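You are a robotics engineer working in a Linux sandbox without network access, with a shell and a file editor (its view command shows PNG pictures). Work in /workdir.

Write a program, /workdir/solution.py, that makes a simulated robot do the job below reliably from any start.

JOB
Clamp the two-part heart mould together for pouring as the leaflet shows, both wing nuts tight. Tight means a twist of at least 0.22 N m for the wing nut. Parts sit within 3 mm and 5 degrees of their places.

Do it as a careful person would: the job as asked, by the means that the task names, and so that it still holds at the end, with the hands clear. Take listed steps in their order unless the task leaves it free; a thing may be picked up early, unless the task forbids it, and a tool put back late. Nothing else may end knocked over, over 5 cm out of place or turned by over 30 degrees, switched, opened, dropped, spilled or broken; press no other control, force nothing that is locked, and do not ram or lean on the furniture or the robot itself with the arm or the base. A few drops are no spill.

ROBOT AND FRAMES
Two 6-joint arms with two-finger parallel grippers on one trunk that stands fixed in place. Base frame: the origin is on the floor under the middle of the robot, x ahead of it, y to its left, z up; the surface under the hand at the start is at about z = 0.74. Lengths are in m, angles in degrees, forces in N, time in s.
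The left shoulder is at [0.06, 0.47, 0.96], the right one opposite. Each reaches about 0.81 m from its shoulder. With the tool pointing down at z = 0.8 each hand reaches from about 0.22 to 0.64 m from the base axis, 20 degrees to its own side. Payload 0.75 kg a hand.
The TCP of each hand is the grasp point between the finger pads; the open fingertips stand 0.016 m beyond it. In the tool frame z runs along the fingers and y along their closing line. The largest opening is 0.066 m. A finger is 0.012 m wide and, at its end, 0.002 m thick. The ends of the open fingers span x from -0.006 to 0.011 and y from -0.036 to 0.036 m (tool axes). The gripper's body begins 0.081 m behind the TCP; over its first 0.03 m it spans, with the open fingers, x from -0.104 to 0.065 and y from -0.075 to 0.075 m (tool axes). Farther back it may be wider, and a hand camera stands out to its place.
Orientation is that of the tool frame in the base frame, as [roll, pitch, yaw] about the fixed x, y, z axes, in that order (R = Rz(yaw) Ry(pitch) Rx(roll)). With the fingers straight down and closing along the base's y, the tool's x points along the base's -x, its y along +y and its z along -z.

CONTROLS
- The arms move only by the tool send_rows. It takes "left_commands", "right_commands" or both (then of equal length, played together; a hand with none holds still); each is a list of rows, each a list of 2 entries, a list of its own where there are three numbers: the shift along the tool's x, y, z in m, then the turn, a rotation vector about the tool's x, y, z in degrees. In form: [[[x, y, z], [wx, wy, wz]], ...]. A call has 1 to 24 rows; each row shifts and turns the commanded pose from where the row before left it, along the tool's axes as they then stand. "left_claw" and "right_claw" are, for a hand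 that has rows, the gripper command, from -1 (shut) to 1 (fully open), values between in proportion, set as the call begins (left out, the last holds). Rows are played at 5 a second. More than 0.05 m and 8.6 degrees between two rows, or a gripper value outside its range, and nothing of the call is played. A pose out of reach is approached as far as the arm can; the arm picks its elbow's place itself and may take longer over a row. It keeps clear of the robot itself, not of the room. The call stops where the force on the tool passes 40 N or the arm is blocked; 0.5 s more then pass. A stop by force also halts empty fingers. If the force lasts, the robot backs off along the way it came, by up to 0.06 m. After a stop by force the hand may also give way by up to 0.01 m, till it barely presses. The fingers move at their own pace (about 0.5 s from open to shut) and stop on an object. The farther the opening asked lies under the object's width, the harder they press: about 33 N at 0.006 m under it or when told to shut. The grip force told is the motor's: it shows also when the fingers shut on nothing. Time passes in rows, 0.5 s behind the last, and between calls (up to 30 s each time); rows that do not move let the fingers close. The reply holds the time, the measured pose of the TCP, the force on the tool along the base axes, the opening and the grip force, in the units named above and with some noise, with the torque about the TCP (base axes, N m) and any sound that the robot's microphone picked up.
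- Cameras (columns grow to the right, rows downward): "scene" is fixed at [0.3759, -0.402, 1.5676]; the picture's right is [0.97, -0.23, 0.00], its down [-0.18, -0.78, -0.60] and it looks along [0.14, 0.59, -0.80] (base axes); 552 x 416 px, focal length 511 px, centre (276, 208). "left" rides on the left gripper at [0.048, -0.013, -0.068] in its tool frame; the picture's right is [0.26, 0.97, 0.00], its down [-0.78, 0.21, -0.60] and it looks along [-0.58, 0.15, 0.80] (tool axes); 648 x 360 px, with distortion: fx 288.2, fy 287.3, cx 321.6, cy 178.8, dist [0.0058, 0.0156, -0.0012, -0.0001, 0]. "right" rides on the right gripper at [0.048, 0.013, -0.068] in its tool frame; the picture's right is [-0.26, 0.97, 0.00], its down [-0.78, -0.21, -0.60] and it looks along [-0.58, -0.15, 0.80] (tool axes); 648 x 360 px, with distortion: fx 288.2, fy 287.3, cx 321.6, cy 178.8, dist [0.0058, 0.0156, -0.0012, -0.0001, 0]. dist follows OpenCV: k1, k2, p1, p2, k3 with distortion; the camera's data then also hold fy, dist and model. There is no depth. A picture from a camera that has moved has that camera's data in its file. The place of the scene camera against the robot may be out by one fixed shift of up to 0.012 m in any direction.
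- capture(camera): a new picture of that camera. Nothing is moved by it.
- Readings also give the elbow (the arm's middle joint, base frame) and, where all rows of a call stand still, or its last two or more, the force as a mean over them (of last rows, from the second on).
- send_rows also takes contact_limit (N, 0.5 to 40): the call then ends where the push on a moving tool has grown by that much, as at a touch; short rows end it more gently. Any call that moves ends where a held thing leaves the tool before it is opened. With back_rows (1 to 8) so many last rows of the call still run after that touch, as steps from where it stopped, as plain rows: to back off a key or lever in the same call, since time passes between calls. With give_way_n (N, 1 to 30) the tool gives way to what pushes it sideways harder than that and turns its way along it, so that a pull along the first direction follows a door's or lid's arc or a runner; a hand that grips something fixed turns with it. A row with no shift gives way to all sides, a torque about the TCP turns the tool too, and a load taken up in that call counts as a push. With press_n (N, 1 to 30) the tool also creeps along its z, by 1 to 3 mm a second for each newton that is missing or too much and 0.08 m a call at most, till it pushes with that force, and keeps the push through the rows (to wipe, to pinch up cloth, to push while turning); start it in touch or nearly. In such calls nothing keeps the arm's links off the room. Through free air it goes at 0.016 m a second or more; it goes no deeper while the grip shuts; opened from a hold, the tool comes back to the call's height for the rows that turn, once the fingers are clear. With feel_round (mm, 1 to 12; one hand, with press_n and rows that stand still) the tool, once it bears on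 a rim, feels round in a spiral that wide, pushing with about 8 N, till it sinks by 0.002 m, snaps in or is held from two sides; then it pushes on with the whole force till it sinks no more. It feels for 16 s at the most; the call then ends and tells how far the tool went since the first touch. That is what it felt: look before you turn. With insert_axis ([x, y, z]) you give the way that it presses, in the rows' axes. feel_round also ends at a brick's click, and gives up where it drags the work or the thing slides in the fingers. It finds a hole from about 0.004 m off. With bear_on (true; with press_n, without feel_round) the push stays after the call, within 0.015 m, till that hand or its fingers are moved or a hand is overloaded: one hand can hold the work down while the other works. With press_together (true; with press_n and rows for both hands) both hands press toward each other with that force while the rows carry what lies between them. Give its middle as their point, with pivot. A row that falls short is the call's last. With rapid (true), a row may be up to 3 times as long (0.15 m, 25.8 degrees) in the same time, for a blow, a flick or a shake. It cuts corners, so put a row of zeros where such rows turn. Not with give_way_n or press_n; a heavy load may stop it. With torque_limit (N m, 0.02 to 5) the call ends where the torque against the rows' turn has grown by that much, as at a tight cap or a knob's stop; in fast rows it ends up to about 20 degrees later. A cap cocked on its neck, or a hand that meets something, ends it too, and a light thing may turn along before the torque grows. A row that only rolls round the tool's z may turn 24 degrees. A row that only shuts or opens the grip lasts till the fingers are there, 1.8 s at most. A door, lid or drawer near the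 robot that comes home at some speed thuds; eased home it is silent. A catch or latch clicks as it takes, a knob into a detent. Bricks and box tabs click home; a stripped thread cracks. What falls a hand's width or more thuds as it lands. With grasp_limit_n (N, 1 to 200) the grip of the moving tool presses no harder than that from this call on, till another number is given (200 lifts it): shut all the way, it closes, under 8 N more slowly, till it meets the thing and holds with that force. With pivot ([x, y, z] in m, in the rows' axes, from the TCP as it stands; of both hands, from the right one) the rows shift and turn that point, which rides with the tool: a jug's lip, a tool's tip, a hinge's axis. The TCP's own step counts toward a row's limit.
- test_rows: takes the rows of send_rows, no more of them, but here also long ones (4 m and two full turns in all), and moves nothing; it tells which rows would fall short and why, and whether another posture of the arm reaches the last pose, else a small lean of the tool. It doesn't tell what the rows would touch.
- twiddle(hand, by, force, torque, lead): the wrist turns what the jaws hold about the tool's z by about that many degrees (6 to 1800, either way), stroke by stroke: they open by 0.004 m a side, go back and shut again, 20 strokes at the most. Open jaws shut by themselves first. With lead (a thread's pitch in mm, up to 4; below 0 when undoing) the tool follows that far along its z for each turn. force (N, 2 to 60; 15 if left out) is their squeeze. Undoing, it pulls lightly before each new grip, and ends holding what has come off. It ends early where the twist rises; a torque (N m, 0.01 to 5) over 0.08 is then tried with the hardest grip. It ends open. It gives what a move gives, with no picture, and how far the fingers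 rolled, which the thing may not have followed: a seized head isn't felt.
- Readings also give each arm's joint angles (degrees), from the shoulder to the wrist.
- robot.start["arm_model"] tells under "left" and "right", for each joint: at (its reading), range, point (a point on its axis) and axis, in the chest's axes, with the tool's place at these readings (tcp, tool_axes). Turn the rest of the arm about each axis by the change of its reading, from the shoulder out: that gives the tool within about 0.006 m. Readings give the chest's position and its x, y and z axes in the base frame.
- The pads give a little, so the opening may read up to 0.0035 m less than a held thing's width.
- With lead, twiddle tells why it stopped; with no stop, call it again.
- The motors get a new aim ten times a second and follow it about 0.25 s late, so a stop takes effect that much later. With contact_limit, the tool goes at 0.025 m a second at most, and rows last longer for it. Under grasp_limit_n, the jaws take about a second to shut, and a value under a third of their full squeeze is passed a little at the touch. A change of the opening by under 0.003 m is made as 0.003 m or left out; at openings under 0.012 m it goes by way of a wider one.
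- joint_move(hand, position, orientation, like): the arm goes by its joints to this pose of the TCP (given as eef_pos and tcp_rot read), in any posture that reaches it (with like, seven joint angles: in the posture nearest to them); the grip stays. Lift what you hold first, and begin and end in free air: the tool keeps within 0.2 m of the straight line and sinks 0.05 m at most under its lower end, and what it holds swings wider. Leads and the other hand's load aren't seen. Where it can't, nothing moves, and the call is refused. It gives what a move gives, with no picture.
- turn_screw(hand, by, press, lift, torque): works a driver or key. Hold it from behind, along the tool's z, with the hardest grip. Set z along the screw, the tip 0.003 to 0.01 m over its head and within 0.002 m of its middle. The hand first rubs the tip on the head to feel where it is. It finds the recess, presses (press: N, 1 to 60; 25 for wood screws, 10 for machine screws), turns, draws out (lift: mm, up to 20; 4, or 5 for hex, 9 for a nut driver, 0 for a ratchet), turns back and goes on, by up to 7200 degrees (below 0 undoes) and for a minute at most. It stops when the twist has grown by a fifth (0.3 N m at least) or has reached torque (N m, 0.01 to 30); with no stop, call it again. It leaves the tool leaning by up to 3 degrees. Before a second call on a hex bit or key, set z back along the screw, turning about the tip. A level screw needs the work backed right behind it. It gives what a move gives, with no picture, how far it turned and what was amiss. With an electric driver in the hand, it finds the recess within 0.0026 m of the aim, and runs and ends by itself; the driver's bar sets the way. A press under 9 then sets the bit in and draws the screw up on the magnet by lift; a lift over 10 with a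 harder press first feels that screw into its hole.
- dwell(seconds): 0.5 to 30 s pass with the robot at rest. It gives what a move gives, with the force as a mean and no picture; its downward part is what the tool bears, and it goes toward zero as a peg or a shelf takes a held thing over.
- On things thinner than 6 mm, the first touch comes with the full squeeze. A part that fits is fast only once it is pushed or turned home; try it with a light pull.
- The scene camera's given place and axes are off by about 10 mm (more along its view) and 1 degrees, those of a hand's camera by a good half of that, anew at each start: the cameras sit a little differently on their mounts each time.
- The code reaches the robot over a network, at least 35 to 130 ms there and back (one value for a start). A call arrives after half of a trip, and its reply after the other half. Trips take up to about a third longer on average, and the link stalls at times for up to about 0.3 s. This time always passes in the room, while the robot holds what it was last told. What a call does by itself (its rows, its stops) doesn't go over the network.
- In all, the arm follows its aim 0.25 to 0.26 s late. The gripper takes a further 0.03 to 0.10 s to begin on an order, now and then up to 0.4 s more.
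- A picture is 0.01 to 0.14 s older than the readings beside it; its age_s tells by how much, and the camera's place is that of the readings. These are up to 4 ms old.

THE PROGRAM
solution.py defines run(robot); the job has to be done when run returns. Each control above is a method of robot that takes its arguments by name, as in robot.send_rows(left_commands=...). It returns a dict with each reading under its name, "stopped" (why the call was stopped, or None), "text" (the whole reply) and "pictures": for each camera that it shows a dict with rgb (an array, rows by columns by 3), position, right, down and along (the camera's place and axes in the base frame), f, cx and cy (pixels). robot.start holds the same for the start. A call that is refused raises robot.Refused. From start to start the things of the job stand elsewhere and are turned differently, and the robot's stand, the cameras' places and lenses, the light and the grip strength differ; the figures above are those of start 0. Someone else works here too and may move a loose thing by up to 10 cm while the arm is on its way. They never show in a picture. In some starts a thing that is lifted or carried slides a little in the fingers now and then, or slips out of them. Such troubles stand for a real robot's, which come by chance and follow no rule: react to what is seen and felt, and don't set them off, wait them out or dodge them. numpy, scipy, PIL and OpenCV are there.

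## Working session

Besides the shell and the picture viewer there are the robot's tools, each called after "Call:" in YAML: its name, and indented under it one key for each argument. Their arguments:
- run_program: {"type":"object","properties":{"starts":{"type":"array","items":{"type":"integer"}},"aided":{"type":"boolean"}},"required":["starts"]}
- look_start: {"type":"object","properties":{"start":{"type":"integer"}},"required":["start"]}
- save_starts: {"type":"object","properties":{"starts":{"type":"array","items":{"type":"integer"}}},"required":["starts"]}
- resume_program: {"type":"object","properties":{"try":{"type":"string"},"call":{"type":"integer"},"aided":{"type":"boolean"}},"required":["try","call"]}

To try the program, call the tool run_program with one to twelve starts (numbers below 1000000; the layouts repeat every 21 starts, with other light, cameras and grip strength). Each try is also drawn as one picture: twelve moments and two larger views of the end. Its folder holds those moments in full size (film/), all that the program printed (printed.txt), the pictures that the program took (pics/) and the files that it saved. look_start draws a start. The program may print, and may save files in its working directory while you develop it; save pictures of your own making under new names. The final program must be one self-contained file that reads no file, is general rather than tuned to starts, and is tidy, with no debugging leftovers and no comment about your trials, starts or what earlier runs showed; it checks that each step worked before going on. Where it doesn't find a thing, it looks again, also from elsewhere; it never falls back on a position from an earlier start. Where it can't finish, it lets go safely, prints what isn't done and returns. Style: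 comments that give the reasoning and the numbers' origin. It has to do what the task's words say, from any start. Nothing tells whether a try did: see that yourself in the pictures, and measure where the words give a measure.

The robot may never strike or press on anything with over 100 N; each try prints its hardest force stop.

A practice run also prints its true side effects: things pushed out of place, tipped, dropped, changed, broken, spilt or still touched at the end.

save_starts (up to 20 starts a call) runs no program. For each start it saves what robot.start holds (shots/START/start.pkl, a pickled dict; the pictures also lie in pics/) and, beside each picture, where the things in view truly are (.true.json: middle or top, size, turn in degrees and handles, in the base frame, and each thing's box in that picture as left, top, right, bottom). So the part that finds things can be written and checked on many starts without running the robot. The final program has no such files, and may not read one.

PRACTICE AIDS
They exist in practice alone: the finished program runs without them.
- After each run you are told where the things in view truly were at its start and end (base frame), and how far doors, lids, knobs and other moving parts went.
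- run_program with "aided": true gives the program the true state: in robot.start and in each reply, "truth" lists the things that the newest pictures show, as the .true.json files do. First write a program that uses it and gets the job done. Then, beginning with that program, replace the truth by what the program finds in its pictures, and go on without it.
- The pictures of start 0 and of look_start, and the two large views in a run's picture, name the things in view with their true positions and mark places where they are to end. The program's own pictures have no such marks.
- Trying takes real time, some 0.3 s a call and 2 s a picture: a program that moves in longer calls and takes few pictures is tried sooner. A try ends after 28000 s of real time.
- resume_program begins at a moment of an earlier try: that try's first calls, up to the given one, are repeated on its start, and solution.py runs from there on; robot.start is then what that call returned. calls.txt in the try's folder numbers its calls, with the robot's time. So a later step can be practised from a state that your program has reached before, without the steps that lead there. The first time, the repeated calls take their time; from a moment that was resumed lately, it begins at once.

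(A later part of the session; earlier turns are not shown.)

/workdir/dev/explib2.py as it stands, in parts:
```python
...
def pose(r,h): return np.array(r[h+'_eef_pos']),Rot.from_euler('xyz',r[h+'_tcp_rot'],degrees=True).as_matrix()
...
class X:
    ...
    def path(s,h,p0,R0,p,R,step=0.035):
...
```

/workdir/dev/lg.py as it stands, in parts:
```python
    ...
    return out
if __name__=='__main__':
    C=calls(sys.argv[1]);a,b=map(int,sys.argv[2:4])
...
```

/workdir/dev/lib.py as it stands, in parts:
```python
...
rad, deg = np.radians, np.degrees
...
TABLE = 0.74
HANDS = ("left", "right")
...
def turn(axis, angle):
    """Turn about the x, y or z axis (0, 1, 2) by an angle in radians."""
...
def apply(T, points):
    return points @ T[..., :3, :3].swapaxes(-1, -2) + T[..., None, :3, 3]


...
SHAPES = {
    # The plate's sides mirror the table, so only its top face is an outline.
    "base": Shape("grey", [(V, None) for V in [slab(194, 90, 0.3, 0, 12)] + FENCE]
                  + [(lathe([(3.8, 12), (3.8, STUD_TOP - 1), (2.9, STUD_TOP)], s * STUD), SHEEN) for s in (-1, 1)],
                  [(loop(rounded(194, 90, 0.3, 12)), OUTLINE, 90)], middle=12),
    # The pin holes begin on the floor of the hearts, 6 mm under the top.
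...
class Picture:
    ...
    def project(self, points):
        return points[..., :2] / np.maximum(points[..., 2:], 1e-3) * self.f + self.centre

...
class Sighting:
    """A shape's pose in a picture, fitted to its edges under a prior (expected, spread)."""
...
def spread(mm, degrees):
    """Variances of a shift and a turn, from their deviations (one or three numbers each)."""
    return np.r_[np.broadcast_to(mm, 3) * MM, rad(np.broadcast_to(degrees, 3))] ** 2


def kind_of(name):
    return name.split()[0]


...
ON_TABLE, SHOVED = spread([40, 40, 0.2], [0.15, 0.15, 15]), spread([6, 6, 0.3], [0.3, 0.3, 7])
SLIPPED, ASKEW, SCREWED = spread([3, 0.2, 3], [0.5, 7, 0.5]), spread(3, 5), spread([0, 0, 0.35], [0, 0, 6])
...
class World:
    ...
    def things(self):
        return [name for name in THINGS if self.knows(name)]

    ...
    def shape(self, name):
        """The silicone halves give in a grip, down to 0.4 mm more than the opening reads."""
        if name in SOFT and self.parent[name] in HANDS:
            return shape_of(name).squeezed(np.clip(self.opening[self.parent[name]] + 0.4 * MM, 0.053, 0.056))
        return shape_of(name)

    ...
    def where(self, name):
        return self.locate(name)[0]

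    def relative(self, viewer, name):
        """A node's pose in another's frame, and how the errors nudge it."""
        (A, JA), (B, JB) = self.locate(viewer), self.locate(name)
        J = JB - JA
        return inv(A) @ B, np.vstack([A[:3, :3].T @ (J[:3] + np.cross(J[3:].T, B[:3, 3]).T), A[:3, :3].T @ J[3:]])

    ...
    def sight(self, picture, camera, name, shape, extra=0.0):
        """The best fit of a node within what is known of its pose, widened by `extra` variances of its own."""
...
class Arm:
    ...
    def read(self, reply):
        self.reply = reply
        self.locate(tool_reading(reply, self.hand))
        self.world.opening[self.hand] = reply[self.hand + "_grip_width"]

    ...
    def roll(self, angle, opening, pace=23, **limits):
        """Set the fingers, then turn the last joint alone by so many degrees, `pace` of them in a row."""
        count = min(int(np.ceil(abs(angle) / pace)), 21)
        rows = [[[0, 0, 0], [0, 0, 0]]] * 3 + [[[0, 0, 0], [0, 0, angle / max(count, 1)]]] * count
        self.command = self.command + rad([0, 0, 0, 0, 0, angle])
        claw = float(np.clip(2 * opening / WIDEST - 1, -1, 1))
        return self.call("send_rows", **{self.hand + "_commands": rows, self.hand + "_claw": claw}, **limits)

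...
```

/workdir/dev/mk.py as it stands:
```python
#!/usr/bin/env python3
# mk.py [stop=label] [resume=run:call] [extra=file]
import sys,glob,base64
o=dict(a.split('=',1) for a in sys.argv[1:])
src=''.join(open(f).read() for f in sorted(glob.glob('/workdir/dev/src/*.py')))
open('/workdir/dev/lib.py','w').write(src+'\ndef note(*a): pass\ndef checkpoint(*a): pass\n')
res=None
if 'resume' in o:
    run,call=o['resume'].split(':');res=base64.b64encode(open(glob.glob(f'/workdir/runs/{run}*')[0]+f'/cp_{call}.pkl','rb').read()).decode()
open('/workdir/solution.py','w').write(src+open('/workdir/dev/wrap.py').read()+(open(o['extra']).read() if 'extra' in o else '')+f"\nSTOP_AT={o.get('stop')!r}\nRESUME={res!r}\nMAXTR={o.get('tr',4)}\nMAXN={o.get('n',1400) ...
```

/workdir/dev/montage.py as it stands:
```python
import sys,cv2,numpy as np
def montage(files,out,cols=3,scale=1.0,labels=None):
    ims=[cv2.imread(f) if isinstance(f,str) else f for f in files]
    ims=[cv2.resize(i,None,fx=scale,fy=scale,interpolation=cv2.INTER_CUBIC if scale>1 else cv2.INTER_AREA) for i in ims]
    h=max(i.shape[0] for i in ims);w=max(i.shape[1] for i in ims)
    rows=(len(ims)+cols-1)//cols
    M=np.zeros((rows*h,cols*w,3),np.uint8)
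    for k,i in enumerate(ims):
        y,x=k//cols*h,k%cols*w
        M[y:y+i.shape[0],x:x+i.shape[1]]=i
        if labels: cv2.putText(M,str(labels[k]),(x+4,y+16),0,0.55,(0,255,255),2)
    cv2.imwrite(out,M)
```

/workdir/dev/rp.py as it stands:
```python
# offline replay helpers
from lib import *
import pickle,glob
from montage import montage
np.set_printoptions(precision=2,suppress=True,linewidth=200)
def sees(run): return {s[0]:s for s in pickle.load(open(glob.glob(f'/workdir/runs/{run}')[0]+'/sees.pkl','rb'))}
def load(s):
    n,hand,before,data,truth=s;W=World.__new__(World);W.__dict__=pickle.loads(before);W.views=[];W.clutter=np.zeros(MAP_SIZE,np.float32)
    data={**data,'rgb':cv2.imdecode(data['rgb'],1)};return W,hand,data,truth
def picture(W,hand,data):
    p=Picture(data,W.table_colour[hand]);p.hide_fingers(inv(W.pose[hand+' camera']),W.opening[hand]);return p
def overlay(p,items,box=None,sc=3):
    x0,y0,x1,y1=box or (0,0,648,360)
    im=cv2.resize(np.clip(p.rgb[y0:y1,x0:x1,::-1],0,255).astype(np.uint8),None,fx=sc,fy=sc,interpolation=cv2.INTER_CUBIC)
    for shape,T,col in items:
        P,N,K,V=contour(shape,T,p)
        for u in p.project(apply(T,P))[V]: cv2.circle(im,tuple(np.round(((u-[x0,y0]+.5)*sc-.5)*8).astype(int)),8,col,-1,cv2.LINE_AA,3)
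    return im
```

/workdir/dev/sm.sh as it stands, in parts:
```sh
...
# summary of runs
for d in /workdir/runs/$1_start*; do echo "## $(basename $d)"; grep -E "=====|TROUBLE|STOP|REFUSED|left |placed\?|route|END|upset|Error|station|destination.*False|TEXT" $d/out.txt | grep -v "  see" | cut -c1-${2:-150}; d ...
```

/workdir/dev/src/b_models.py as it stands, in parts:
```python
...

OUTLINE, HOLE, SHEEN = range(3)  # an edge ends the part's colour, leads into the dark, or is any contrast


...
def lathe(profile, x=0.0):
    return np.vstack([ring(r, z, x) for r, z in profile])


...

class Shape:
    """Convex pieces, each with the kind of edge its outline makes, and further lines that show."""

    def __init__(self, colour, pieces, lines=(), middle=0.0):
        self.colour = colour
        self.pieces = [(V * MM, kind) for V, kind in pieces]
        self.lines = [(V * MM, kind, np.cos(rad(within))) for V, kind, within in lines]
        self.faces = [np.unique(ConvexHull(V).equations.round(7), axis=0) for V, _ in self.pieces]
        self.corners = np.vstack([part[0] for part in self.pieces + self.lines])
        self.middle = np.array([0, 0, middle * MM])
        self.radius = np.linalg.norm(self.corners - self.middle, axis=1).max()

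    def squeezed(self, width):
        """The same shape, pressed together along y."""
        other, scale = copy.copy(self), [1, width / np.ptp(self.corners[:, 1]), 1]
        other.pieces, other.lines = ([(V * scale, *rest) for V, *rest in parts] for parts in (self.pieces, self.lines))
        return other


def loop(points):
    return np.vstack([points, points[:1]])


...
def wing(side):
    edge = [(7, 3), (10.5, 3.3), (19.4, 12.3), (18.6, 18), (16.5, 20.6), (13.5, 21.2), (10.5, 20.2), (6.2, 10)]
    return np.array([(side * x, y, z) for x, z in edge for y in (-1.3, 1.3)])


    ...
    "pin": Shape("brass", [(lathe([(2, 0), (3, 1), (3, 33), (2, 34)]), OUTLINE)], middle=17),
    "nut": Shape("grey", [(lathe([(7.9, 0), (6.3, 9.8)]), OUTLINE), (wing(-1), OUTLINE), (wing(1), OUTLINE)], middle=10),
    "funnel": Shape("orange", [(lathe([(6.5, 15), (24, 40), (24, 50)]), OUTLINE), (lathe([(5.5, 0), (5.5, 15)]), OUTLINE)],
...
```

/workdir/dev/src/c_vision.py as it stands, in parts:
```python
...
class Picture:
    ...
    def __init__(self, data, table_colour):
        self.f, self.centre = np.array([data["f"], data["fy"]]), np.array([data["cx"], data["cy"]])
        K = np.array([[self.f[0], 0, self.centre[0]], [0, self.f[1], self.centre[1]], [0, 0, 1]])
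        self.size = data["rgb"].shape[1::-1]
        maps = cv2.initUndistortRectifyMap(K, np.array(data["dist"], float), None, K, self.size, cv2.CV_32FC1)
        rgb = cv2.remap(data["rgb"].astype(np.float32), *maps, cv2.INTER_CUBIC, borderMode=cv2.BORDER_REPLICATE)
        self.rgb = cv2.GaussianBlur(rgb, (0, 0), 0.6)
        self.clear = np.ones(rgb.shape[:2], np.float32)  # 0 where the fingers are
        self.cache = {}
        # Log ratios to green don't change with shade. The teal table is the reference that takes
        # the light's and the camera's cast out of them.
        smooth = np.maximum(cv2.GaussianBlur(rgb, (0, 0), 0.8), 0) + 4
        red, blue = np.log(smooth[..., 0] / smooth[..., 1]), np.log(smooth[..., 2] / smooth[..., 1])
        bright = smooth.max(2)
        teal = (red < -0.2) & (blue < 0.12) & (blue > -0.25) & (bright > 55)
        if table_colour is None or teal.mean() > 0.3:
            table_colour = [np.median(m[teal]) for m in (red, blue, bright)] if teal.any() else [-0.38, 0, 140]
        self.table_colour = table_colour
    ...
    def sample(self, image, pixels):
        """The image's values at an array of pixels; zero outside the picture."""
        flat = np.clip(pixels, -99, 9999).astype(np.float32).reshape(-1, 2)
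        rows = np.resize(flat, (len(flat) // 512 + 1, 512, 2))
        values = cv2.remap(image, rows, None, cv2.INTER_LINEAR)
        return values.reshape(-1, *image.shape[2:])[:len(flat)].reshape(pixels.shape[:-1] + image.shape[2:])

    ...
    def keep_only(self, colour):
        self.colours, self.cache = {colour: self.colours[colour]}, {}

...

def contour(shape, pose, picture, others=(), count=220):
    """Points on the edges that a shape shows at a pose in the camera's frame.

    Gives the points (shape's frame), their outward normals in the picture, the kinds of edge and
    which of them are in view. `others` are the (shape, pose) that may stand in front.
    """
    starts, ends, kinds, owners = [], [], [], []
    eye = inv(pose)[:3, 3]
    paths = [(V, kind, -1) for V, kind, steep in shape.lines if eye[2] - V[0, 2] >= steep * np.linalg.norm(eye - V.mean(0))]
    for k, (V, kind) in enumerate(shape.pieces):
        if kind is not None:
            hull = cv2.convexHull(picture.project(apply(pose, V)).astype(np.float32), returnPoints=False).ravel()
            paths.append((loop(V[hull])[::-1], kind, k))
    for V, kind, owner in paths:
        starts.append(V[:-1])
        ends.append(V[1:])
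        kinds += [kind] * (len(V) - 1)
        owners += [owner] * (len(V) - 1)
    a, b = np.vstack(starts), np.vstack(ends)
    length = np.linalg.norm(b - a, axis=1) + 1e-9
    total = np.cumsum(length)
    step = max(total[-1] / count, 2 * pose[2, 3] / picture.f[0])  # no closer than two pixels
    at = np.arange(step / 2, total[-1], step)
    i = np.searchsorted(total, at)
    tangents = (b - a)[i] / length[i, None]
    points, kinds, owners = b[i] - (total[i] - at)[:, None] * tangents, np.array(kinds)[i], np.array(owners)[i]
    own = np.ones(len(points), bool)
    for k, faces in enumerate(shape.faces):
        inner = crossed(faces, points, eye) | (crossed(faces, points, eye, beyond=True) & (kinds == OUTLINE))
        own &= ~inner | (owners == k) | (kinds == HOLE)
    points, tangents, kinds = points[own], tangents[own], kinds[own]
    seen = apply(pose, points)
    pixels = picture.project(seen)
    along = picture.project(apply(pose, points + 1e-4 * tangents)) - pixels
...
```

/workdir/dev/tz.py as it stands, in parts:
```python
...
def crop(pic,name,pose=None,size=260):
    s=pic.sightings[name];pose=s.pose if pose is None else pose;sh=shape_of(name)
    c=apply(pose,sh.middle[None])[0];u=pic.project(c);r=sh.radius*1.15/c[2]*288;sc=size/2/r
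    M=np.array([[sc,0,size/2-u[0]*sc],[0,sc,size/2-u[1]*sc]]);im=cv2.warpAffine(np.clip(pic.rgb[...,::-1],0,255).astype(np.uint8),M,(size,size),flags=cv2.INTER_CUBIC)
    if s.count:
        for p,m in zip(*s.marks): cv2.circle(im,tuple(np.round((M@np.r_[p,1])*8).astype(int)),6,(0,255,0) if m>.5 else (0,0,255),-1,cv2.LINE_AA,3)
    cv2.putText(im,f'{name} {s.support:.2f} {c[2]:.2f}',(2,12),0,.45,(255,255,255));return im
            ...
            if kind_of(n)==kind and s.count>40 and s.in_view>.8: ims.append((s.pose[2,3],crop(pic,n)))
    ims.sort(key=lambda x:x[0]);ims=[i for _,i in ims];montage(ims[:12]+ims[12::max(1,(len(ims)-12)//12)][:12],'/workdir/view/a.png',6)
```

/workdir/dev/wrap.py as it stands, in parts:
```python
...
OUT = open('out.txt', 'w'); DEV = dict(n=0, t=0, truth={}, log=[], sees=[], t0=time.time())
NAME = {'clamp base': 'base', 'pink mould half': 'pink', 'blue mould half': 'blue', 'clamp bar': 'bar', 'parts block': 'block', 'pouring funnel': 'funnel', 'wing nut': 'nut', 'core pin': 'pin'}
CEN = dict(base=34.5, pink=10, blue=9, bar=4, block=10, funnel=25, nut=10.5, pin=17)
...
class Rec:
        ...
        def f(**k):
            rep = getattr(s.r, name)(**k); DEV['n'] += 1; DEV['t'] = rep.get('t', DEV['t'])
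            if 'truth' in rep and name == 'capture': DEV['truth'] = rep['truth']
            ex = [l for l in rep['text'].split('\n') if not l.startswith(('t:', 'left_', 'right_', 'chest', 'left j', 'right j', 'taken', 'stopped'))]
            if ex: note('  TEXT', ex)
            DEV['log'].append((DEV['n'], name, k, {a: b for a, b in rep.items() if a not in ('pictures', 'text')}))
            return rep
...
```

```bash
cd /workdir/dev; cat > mo.py <<'E'
# mo.py run n n ... [run n n ...]   (crop=x0,y0,x1,y1 in 648x360 px)
import sys,cv2,glob
from montage import montage
ims=[];crop=None
for a in sys.argv[1:]:
    if a.startswith('crop='): crop=[int(int(v)*1.5) for v in a[5:].split(',')]
    elif '_' in a: d=glob.glob('/workdir/runs/'+a)[0]
    else:
        im=cv2.imread(f'{d}/v{int(a):04d}.jpg')
        if crop: im=im[crop[1]:crop[3],crop[0]:crop[2]].copy();cv2.putText(im,a,(4,22),0,.8,(255,255,255),2)
        ims.append(im)
w=ims[0].shape[1];cols=2 if len(ims)<=4 and not crop else 3 if len(ims)<=9 and not crop else 4
montage(ims,'/workdir/view/a.png',cols,min(1.5,1600/cols/w))
E
grep -A0 "see" ../runs/032_start10/out.txt | sed -n '/^ 280/,$p' | cut -c1-200; grep "see" ../runs/032_start5/out.txt | sed -n '/^ 39[0-9]/,$p' | cut -c1-200 | head -12; grep "see" ../runs/032_start6/out.txt | sed -n '/^ 36[0-9]/,$p' | cut -c1-200 | head -10
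```

```text
 280   see r base:0.88/21[-1.4 -0.2 -0.   0.3  0.1] pink!:0.19/40 bar!:0.36/31 nut 1:0.59/119[-4.3  0.8  0.2 -1.5 -0.2]
--
 283   see r base!:0.72/14 nut 1:0.47/152[-4.1  0.8  0.2 -1.3 -0.2]
--
 292   see r base!:0.67/11 pink!:0.21/41 nut 1!^:0.43/138
--
 295   see r nut 1!^:0.44/141
--
 306   see r base!:0.03/11 nut 1!:0.40/129
--
 309   see r bar!:0.00/55 nut 1!:0.44/126
--
 315   see r nut 1:0.78/118[-3.3 -1.2  0.5  0.8  0. ]
--
 319   see r bar!:0.00/58 nut 1!:0.38/124
--
 325   see r nut 1:0.80/120[-3.2 -1.2  0.5  0.6  0.1]
--
 329   see r bar!:0.00/52 nut 1!:0.38/129
--
 335   see r nut 1:0.81/120[-3.2 -1.2  0.5  0.6  0.1]
--
 339   see r bar!:0.00/55 nut 1!:0.39/124
 391   see r base:0.93/86[ 2.5 -3.9 -0.3 -0.2  0.2] bar:0.65/140[ 2.4 -4.5 -2.7 -0.2  0.5]
 395   see r nut 1:0.61/139[ 2.1 -5.9  0.4  0.1 -0.1]
 398   see r nut 1:0.63/184[ 1.9 -6.   0.4  0.1 -0.1]
 407   see r nut 1^:0.61/164[ 1.8 -6.6  0.3  1.3 -4.3]
 414   see r nut 1^:0.63/164[ 1.8 -5.1 -0.2  0.4 -1. ]
 425   see r nut 1!:0.29/153
 430   see r nut 1!:0.26/125
 436   see r nut 1:0.55/129[ 1.9 -4.4 -0.1 -2.5  0. ]
 440   see r nut 1!:0.26/129
 446   see r nut 1:0.56/130[ 1.9 -4.4 -0.1 -2.6  0. ]
 450   see r nut 1!:0.24/129
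 456   see r nut 1:0.54/131[ 1.9 -4.4 -0.1 -2.6  0. ]
 363   see r base!:0.70/13 nut 1:0.62/146[-4.2 -0.4  0.2 -0.  -0. ]
 366   see r base!:0.00/8 nut 1:0.54/193[-4.1 -0.4  0.2 -0.1 -0.1]
 375   see r base!:0.11/9 nut 1!^:0.42/150
 378   see r nut 1^:0.46/151[-4.1 -1.  -0.8  0.2 -1.6]
 388   see r base!:0.98/9 nut 1:0.48/161[-4.5 -1.5 -0.1  4.8 -0. ]
 391   see r base:0.89/29[-4.  -0.6 -0.2 -0.4  0.2] bar!:0.37/46 nut 1!:0.16/123
 397   see r base!:0.97/9 nut 1:0.58/131[-5.1 -1.5 -0.2 -1.2  0.1]
 401   see r base:0.92/22[-4.1 -0.6 -0.2 -0.4  0.2] bar!:0.36/32 nut 1!:0.22/124
 407   see r base!:0.98/9 nut 1:0.57/131[-5.2 -1.3 -0.3 -1.5  0.1]
 411   see r base:0.86/22[-4.1 -0.7 -0.2 -0.4  0.2] bar!:0.32/36 nut 1!:0.21/124
```

```bash
cd /workdir/dev; python3 mo.py crop=200,60,440,260 032_start10 280 283 292 306 309 315 032_start5 398 414 425 430 436 032_start6 366 375 388 391 397
```

```text
(no output)
```

View /workdir/view/a.png

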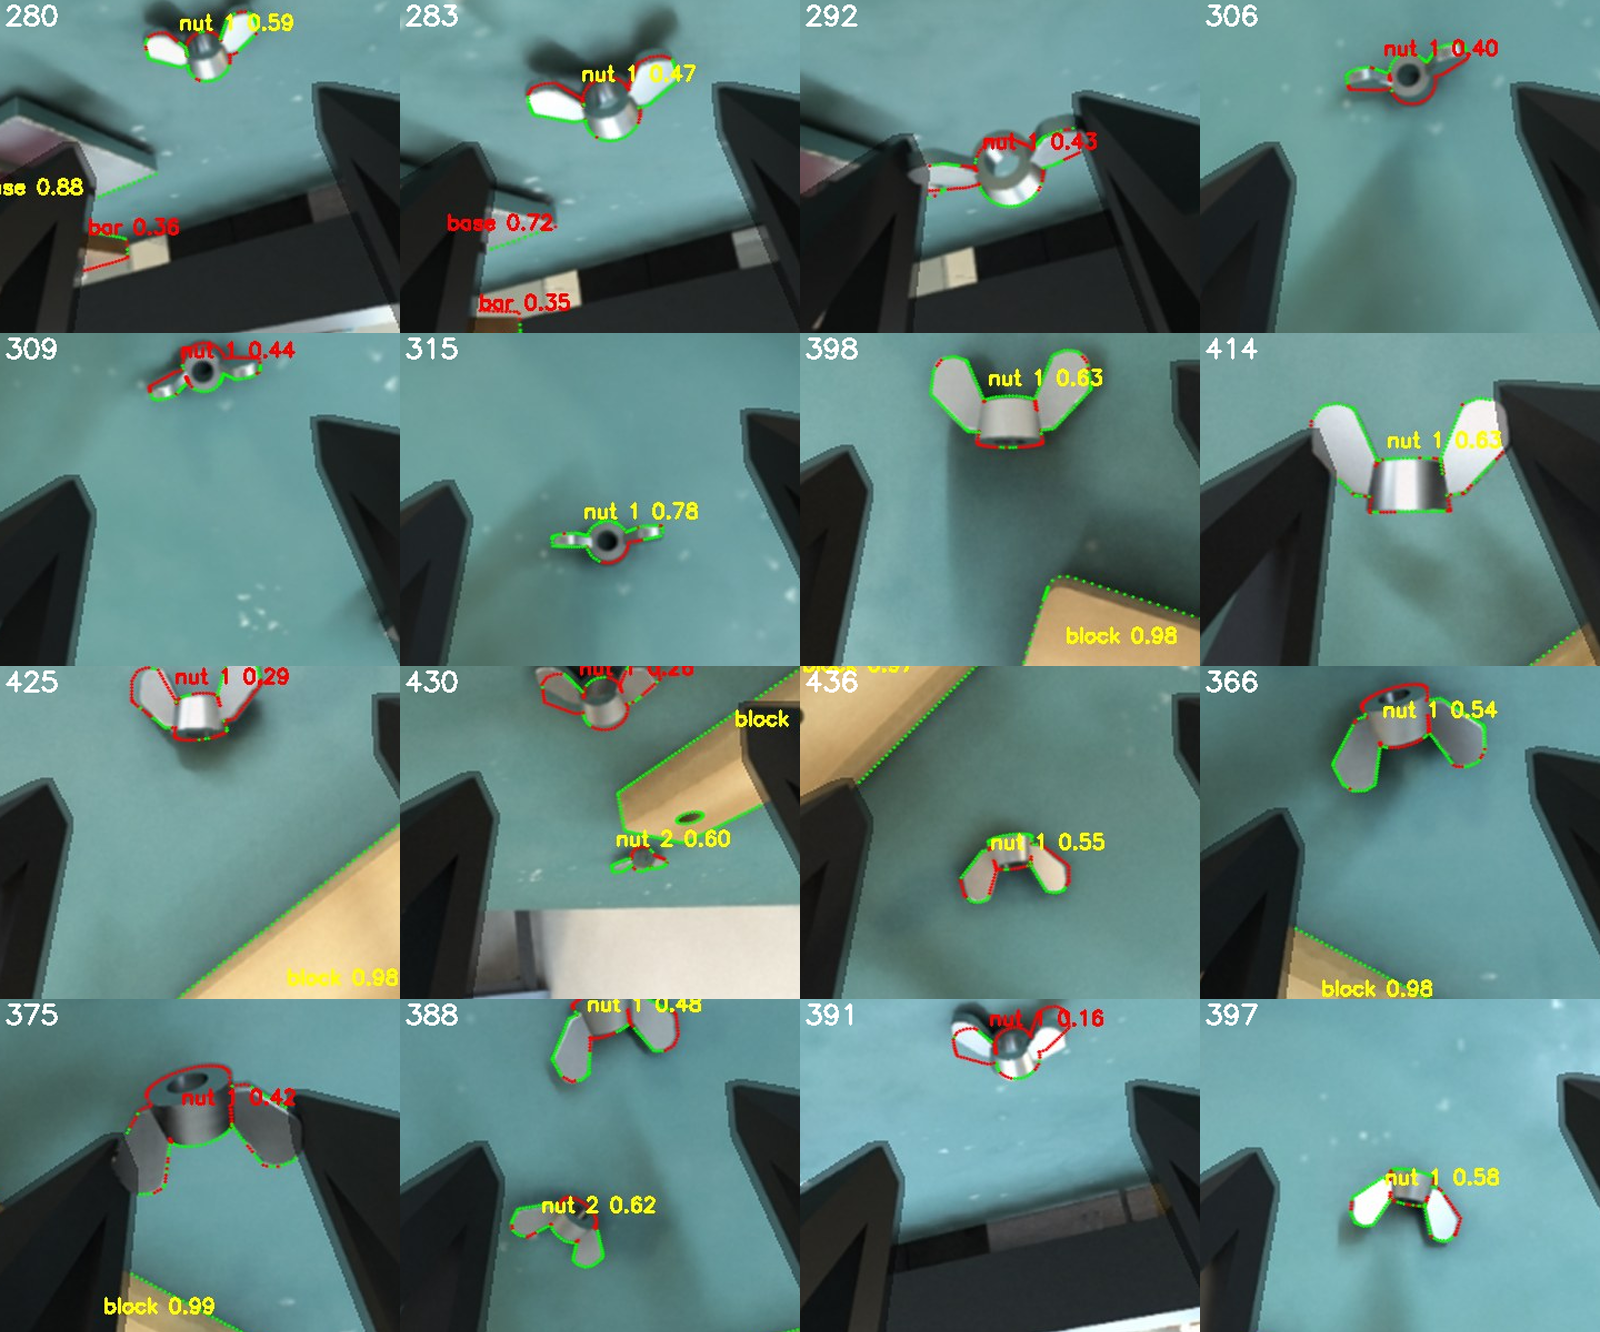

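```bash
cd /workdir/dev; cat > t1.py <<'E'
from rp import *
out=[]
for run,ns in (('032_start10',[283,292,306,309,315]),('032_start5',[398,414,425,430]),('032_start6',[375,388,391])):
    S=sees(run)
    for n in ns:
        W,h,d,t=load(S[n]);p=picture(W,h,d);T=W.relative(h+' camera','nut 1')[0]
        c=p.project(apply(T,SHAPES['nut'].middle[None]))[0];r=.026*p.f[0]/T[2,3]
        M=np.array([[200/r,0,200-c[0]*200/r],[0,200/r,200-c[1]*200/r]])
        im=cv2.warpAffine(d['rgb'][...,::-1],M,(400,400),flags=cv2.INTER_CUBIC).copy();cv2.putText(im,str(n),(4,22),0,.8,(255,255,255),2);out.append(im)
        print(n,[(x['centre'],x['yaw'],x['tilt']) for x in t if x['name']=='wing nut'])
montage(out,'/workdir/view/a.png',4,1)
E
OMP_NUM_THREADS=1 python3 t1.py
```

```text
283 [([0.463, -0.233, 0.748], 49.0, 90), ([0.376, -0.15, 0.748], 73.0, 90)]
292 [([0.463, -0.233, 0.748], 49.0, 90), ([0.374, -0.149, 0.783], 73.0, 87)]
306 [([0.463, -0.233, 0.748], 49.0, 90), ([0.333, -0.223, 0.75], -40.0, 0)]
309 [([0.463, -0.233, 0.748], 49.0, 90), ([0.333, -0.223, 0.75], -40.0, 0)]
315 [([0.463, -0.233, 0.748], 49.0, 90), ([0.333, -0.223, 0.75], -40.0, 0)]
398 [([0.635, -0.105, 0.748], 95.0, 90), ([0.57, -0.324, 0.748], 21.0, 90)]
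414 [([0.463, -0.174, 0.784], -141.0, 94), ([0.57, -0.324, 0.748], 21.0, 90)]
425 [([0.461, -0.176, 0.748], -140.0, 90), ([0.57, -0.324, 0.748], 21.0, 90)]
430 [([0.461, -0.176, 0.748], -140.0, 90), ([0.57, -0.324, 0.748], 21.0, 90)]
375 [([0.467, -0.212, 0.782], 142.0, 90), ([0.441, -0.268, 0.748], 30.0, 90)]
388 [([0.38, -0.221, 0.748], 80.0, 90), ([0.441, -0.268, 0.748], 30.0, 90)]
391 [([0.38, -0.221, 0.748], 80.0, 90), ([0.441, -0.268, 0.748], 30.0, 90)]
```

View /workdir/view/a.png

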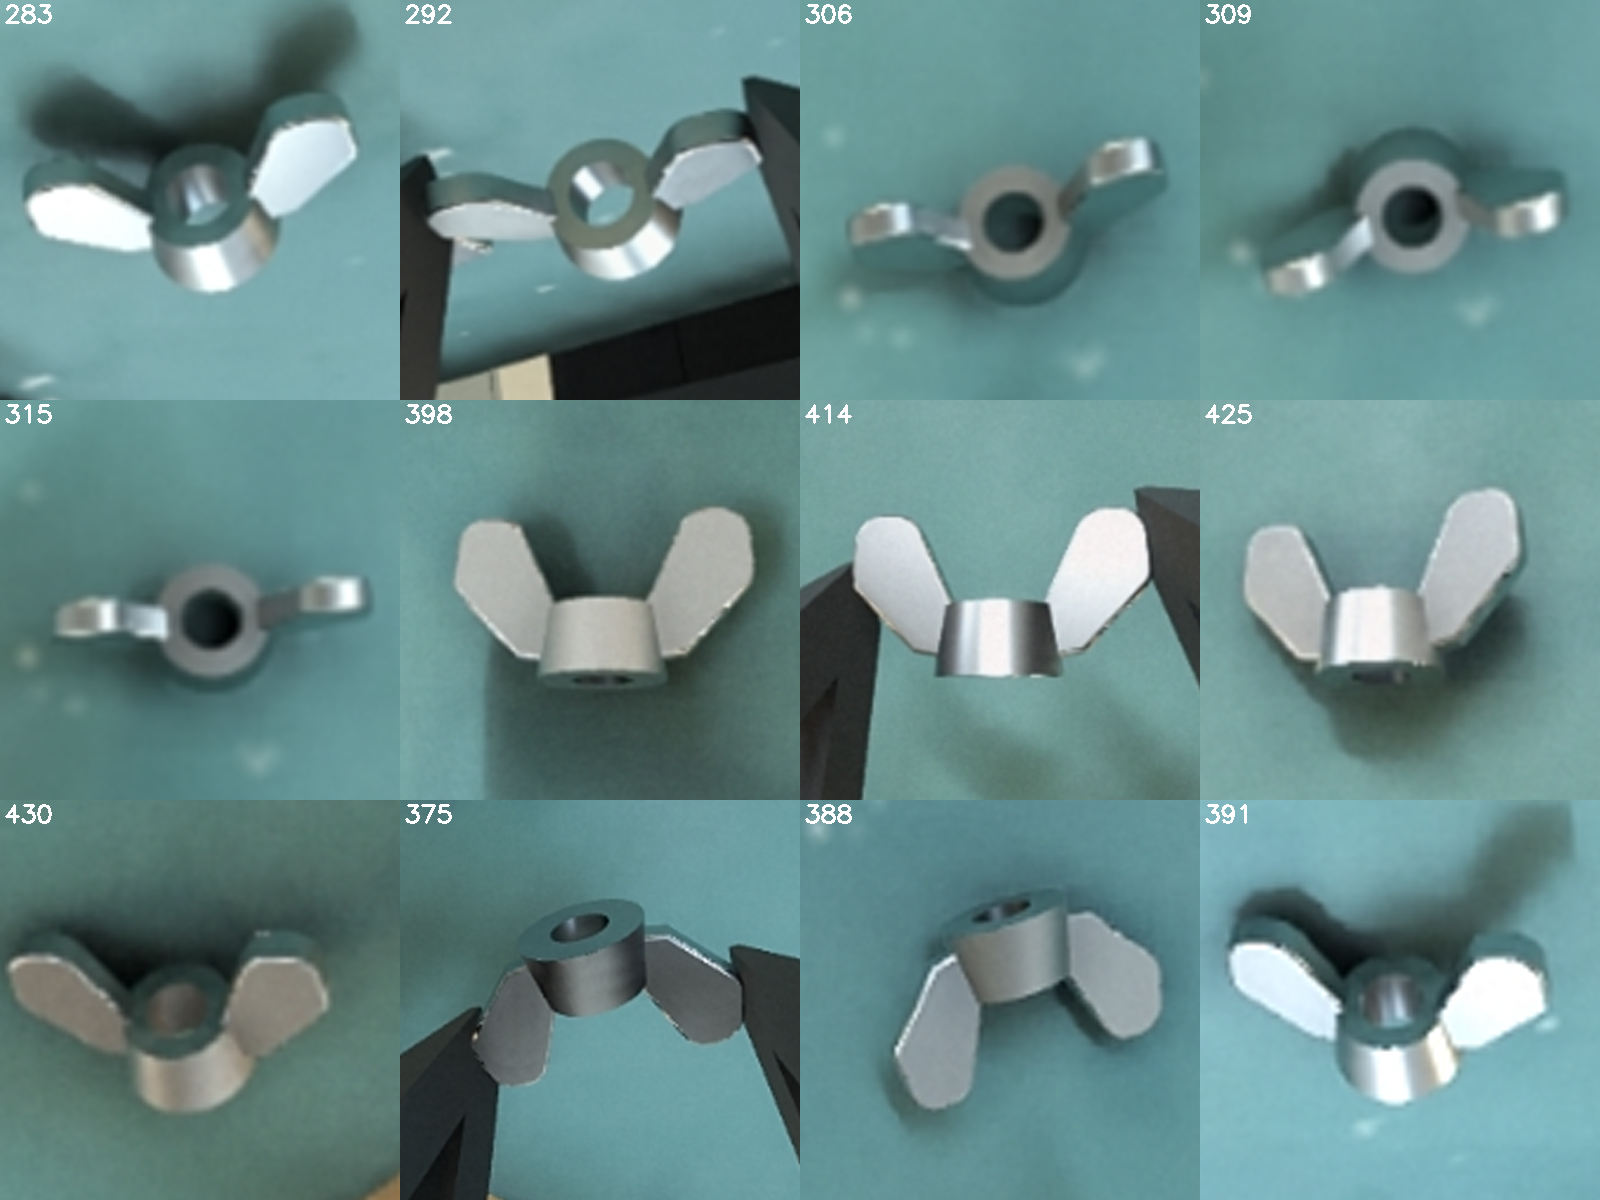

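```bash
cd /workdir/dev; python3 - <<'E'
def sub(p,a,b,n=1):
    s=open(p).read();assert a in s,(p,a);open(p,'w').write(s.replace(a,b,n))
p='src/b_models.py'
sub(p,'''OUTLINE, HOLE, SHEEN = range(3)  # an edge ends the part's colour, leads into the dark, or is any contrast
''','''# An edge ends the part's colour, leads into the dark, or is any contrast. Polished steel is grey only
# on the faces that mirror the room above, so the edges of a MIRROR piece are those of these faces.
OUTLINE, HOLE, SHEEN, MIRROR = range(4)
''')
sub(p,'''class Shape:
''','''def creases(V):
    """The edges of a convex piece, each run both ways: start, end, and the normals of the faces to its left and right."""
    hull, edges = ConvexHull(V), []
    for corners, neighbours, normal in zip(hull.simplices, hull.neighbors, hull.equations[:, :3]):
        for k, other in enumerate(hull.equations[neighbours, :3]):
            a, b, c = V[np.roll(corners, -k - 1)]
            if normal @ other < 0.9999:
                edges.append([a, b, normal, other] if np.cross(b - a, c - a) @ normal > 0 else [b, a, normal, other])
    return np.swapaxes(edges, 0, 1)


class Shape:
''')
sub(p,'''        self.corners = np.vstack''','''        self.creases = {k: creases(V) for k, (V, kind) in enumerate(self.pieces) if kind == MIRROR}
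        self.corners = np.vstack''')
sub(p,"for y in (-1.3, 1.3)","for y in (-2.1, 2.1)")
sub(p,'''[(lathe([(7.9, 0), (6.3, 9.8)]), OUTLINE), (wing(-1), OUTLINE), (wing(1), OUTLINE)], middle=10)''','''[(V, MIRROR) for V in (lathe([(7.9, 0), (6.3, 9.8)]), wing(-1), wing(1))], middle=10)''')
p='src/c_vision.py'
sub(p,'''        self.cache = {}
''','''        self.up, self.cache = -np.array([data[axis][2] for axis in ("right", "down", "along")]) * -1, {}
''')
sub(p,'''-np.array([data[axis][2] for axis in ("right", "down", "along")]) * -1''','''np.array([data[axis][2] for axis in ("right", "down", "along")])''')
sub(p,'''    paths = [(V, kind, -1) for V, kind, steep in shape.lines if eye[2] - V[0, 2] >= steep * np.linalg.norm(eye - V.mean(0))]
    for k, (V, kind) in enumerate(shape.pieces):
        if kind is not None:
            hull = cv2.convexHull(picture.project(apply(pose, V)).astype(np.float32), returnPoints=False).ravel()
            paths.append((loop(V[hull])[::-1], kind, k))
    for V, kind, owner in paths:
        starts.append(V[:-1])
        ends.append(V[1:])
        kinds += [kind] * (len(V) - 1)
        owners += [owner] * (len(V) - 1)
    a, b = np.vstack(starts), np.vstack(ends)
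''','''    paths = [(V[:-1], V[1:], kind, -1) for V, kind, steep in shape.lines if eye[2] - V[0, 2] >= steep * np.linalg.norm(eye - V.mean(0))]
    for k, (V, kind) in enumerate(shape.pieces):
        if kind == MIRROR:
            paths.append((*bright_edges(*shape.creases[k], eye, picture.up @ pose[:3, :3]), OUTLINE, k))
        elif kind is not None:
            hull = cv2.convexHull(picture.project(apply(pose, V)).astype(np.float32), returnPoints=False).ravel()
            paths.append((V[hull], V[np.roll(hull, 1)], kind, k))
    a, b = (np.vstack([path[end] for path in paths]) for end in (0, 1))
    kinds, owners = (np.repeat([path[column] for path in paths], [len(path[0]) for path in paths]) for column in (2, 3))
''')
sub(p,'''    starts, ends, kinds, owners = [], [], [], []
''','')
sub(p,"np.array(kinds)[i], np.array(owners)[i]","kinds[i], owners[i]")
sub(p,'''def contour(''','''def bright_edges(a, b, left, right, eye, up):
    """The edges round those faces of a polished piece that mirror the room rather than the table."""
    view = eye - (a + b) / 2
    view /= np.linalg.norm(view, axis=1, keepdims=True)
    facing = [(normal * view).sum(1) for normal in (left, right)]
    rising = [2 * f * (normal @ up) - view @ up for f, normal in zip(facing, (left, right))]  # the mirrored line of sight
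    dull = (facing[1] <= 0) | (rising[1] < 0) & ((left * right).sum(1) < 0.8)
    use = (facing[0] > 0) & (rising[0] > 0) & dull
    return (a[use], b[use]) if use.any() else (a[:1], b[:1])


def contour(''')
E
./mk.py; cat > nd.py <<'E'
# nut dataset: (picture, W, camera, name) from runs, near views only
from rp import *
def dataset(runs,kind='nut',far=.22):
    D=[]
    for run in runs:
        for n,s in sees(run).items():
            W,h,d,t=load(s);p=None
            for name in W.things():
                if kind_of(name)!=kind: continue
                T=W.relative(h+' camera',name)[0];c=apply(T,SHAPES[kind].middle[None])[0]
                if not .03<c[2]<far: continue
                p=p or picture(W,h,d);u=p.project(c)
                if p.sample(p.clear,u[None])[0]>.99 and 15<u[1]<345: p.keep_only(SHAPES[kind].colour);D.append((f'{run[9:]}:{n}',p,W,h+' camera',name,t))
    return D
def crop(p,T,shape,marks,label,size=266):
    c=p.project(apply(T,shape.middle[None]))[0];r=shape.radius*1.2*p.f[0]/T[2,3];k=size/2/r
    M=np.array([[k,0,size/2-c[0]*k],[0,k,size/2-c[1]*k]]);im=cv2.warpAffine(np.clip(p.rgb[...,::-1],0,255).astype(np.uint8),M,(size,size),flags=cv2.INTER_CUBIC)
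    for u,w in zip(*marks): cv2.circle(im,tuple(np.round((M@np.r_[u,1])*8).astype(int)),9,(0,255,0) if w>.5 else (0,0,255),-1,cv2.LINE_AA,3)
    cv2.putText(im,label,(4,16),0,.55,(255,255,255),2);return im
if __name__=='__main__':
    import sys
    D=dataset(sys.argv[2:],sys.argv[1]);out=[]
    for lab,p,W,cam,name,t in D:
        s=W.sight(p,cam,name,W.shape(name),SLIPPED if W.parent[name] in HANDS else SHOVED/4)
        if s.count: out.append(crop(p,s.pose,W.shape(name),s.marks,f'{lab} {s.support:.2f}/{s.count}'))
    print(len(out));montage(out[::max(1,len(out)//30)][:30],'/workdir/view/a.png',6,1)
E
OMP_NUM_THREADS=1 python3 nd.py nut 032_start10 032_start5 032_start6
```

```text
51
```

View /workdir/view/a.png

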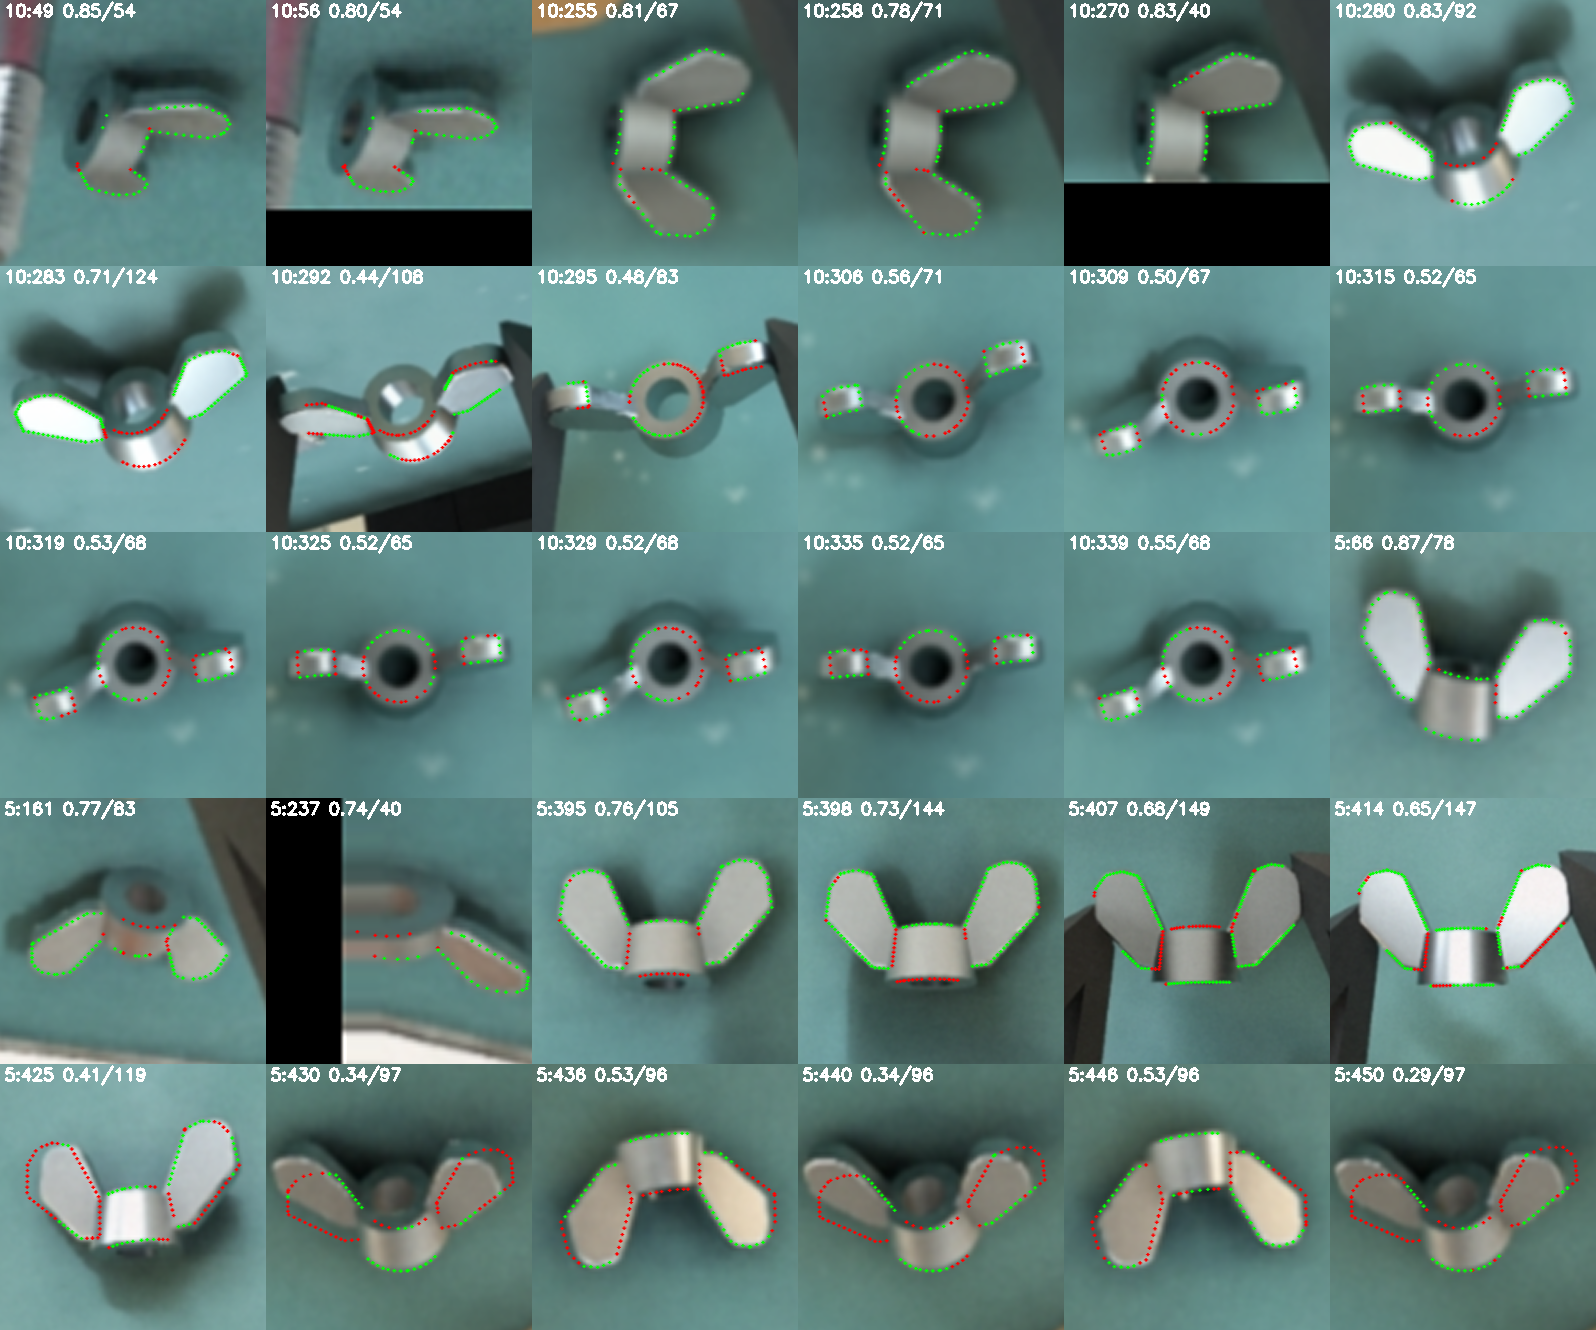

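```bash
cd /workdir/dev; cat > t1.py <<'E'
from nd import *
D=dataset(['032_start10','032_start5','032_start6'],far=.19)
D=[d for d in D if d[0] not in('10:325','10:329','10:335','10:339','5:446','5:450','5:456','5:460','5:466','5:470','6:411','6:417','6:421')]
def make(x):
    edge=x[5:].reshape(-1,2);wg=lambda s:np.array([(s*a,y,b) for a,b in edge for y in(-x[3],x[3])])
    return Shape('grey',[(V,MIRROR) for V in(lathe([(x[0],0),(x[1],x[2])]),wg(-1),wg(1))],middle=10)
x=np.r_[7.9,6.7,9.5,2.1,0,np.ravel([(6.5,3),(10.5,3.3),(19.4,12.3),(18.6,18),(16.5,20.6),(13.5,21.2),(10.5,20.2),(5.9,9.4)])]
sh=make(x);F=[]
for lab,p,W,cam,name,t in D:
    best=None;T0=W.pose[name]
    for roll in ((0,-14,14) if W.parent[name] is None and abs(T0[2,2])<.5 else (0,)):
        W.pose[name]=T0@turn(2,rad(roll))
        for k in (1,.3):
            s=W.sight(p,cam,name,sh,spread([2,2,.5],4)*k)
            if best is None or s.hits>best.hits: best=s
    if best.count>45 and best.support>.5:
        Tw=W.where(cam)@best.pose;F.append([lab,p,best.pose,Tw]);print(lab,round(best.support,2),'roll',deg(np.arcsin(Tw[2,0])).round(),'tilt',deg(np.arccos(Tw[2,2])).round(),'z',((apply(Tw,np.array([[0,0,.005]]))[0,2]-TABLE)*1e3).round(1),W.parent[name])
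prior=np.diag(spread([1,1,.7],3))
def score(x,keep=False):
    sh=make(x);tot=0
    for f in F:
        s=Sighting(f[1],sh,f[2],prior,(),f[4] if len(f)>4 else None,reaches=(2,));tot+=s.support
        if keep: f[4:]=[s.pose,s]
    return tot/len(F)
best=score(x,True);print(best)
for step in(.4,.25,.15):
    for i in [0,1,2,3]+list(range(5,len(x))):
        for d in(step,-step):
            y=x.copy();y[i]+=d;s=score(y)
            if s>best+.0005: best,x=s,y;break
    best=score(x,True);print(best,x)
montage([crop(f[1],f[4],make(x),f[5].marks,f'{f[0]} {f[5].support:.2f}') for f in F[-30:]],'/workdir/view/a.png',6,1)
E
time OMP_NUM_THREADS=1 python3 t1.py
```

```text
10:280 0.89 roll -0.0 tilt 91.0 z 8.2 None
10:283 0.81 roll -0.0 tilt 91.0 z 8.0 None
10:295 0.68 roll -1.0 tilt 11.0 z 51.8 right
10:306 0.76 roll -0.0 tilt 1.0 z 5.4 None
10:309 0.72 roll 1.0 tilt 1.0 z 5.2 None
10:315 0.74 roll 0.0 tilt 1.0 z 5.2 None
10:319 0.7 roll 0.0 tilt 0.0 z 5.4 None
5:395 0.83 roll 1.0 tilt 92.0 z 8.5 None
5:398 0.81 roll 0.0 tilt 92.0 z 8.4 None
5:407 0.75 roll 3.0 tilt 93.0 z 42.5 right
5:414 0.74 roll -1.0 tilt 95.0 z 44.4 right
5:425 0.9 roll -18.0 tilt 91.0 z 7.9 None
5:430 0.83 roll -18.0 tilt 91.0 z 8.2 None
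5:436 0.9 roll -18.0 tilt 89.0 z 8.0 None
5:440 0.82 roll -18.0 tilt 92.0 z 8.1 None
6:363 0.85 roll -1.0 tilt 92.0 z 8.2 None
6:366 0.81 roll -2.0 tilt 93.0 z 8.3 None
6:375 0.75 roll -2.0 tilt 94.0 z 44.6 right
6:378 0.76 roll -1.0 tilt 94.0 z 42.8 right
6:378 0.79 roll 4.0 tilt 94.0 z 7.7 None
6:388 0.87 roll -16.0 tilt 92.0 z 7.9 None
6:388 0.79 roll 2.0 tilt 92.0 z 8.0 None
6:391 0.87 roll -19.0 tilt 91.0 z 7.9 None
6:397 0.94 roll -18.0 tilt 90.0 z 7.9 None
6:397 0.83 roll 3.0 tilt 94.0 z 7.9 None
6:401 0.86 roll -18.0 tilt 91.0 z 7.9 None
6:407 0.92 roll -18.0 tilt 90.0 z 7.8 None
6:407 0.81 roll 4.0 tilt 94.0 z 7.9 None
0.8196695760409763
0.8959107215434731 [ 8.3  7.1  9.1  1.7  0.   6.5  2.6 10.9  3.3 19.  11.9 19.  18.  16.9 20.6 13.9 21.2 10.5 19.8  5.9  9.8]
0.916001371867824 [ 8.55  6.85  9.1   1.7   0.    6.75  2.6  11.15  3.3  19.   11.9  18.75 18.   16.9  20.6  13.9  21.2  10.5  19.8   5.9   9.8 ]
0.9211066539640517 [ 8.4   6.85  9.25  1.7   0.    6.75  2.6  11.15  3.3  19.15 11.9  18.75 18.   16.9  20.6  13.9  21.2  10.5  19.8   5.9   9.8 ]
real	0m17.872s
user	0m16.716s
sys	0m0.842s
```

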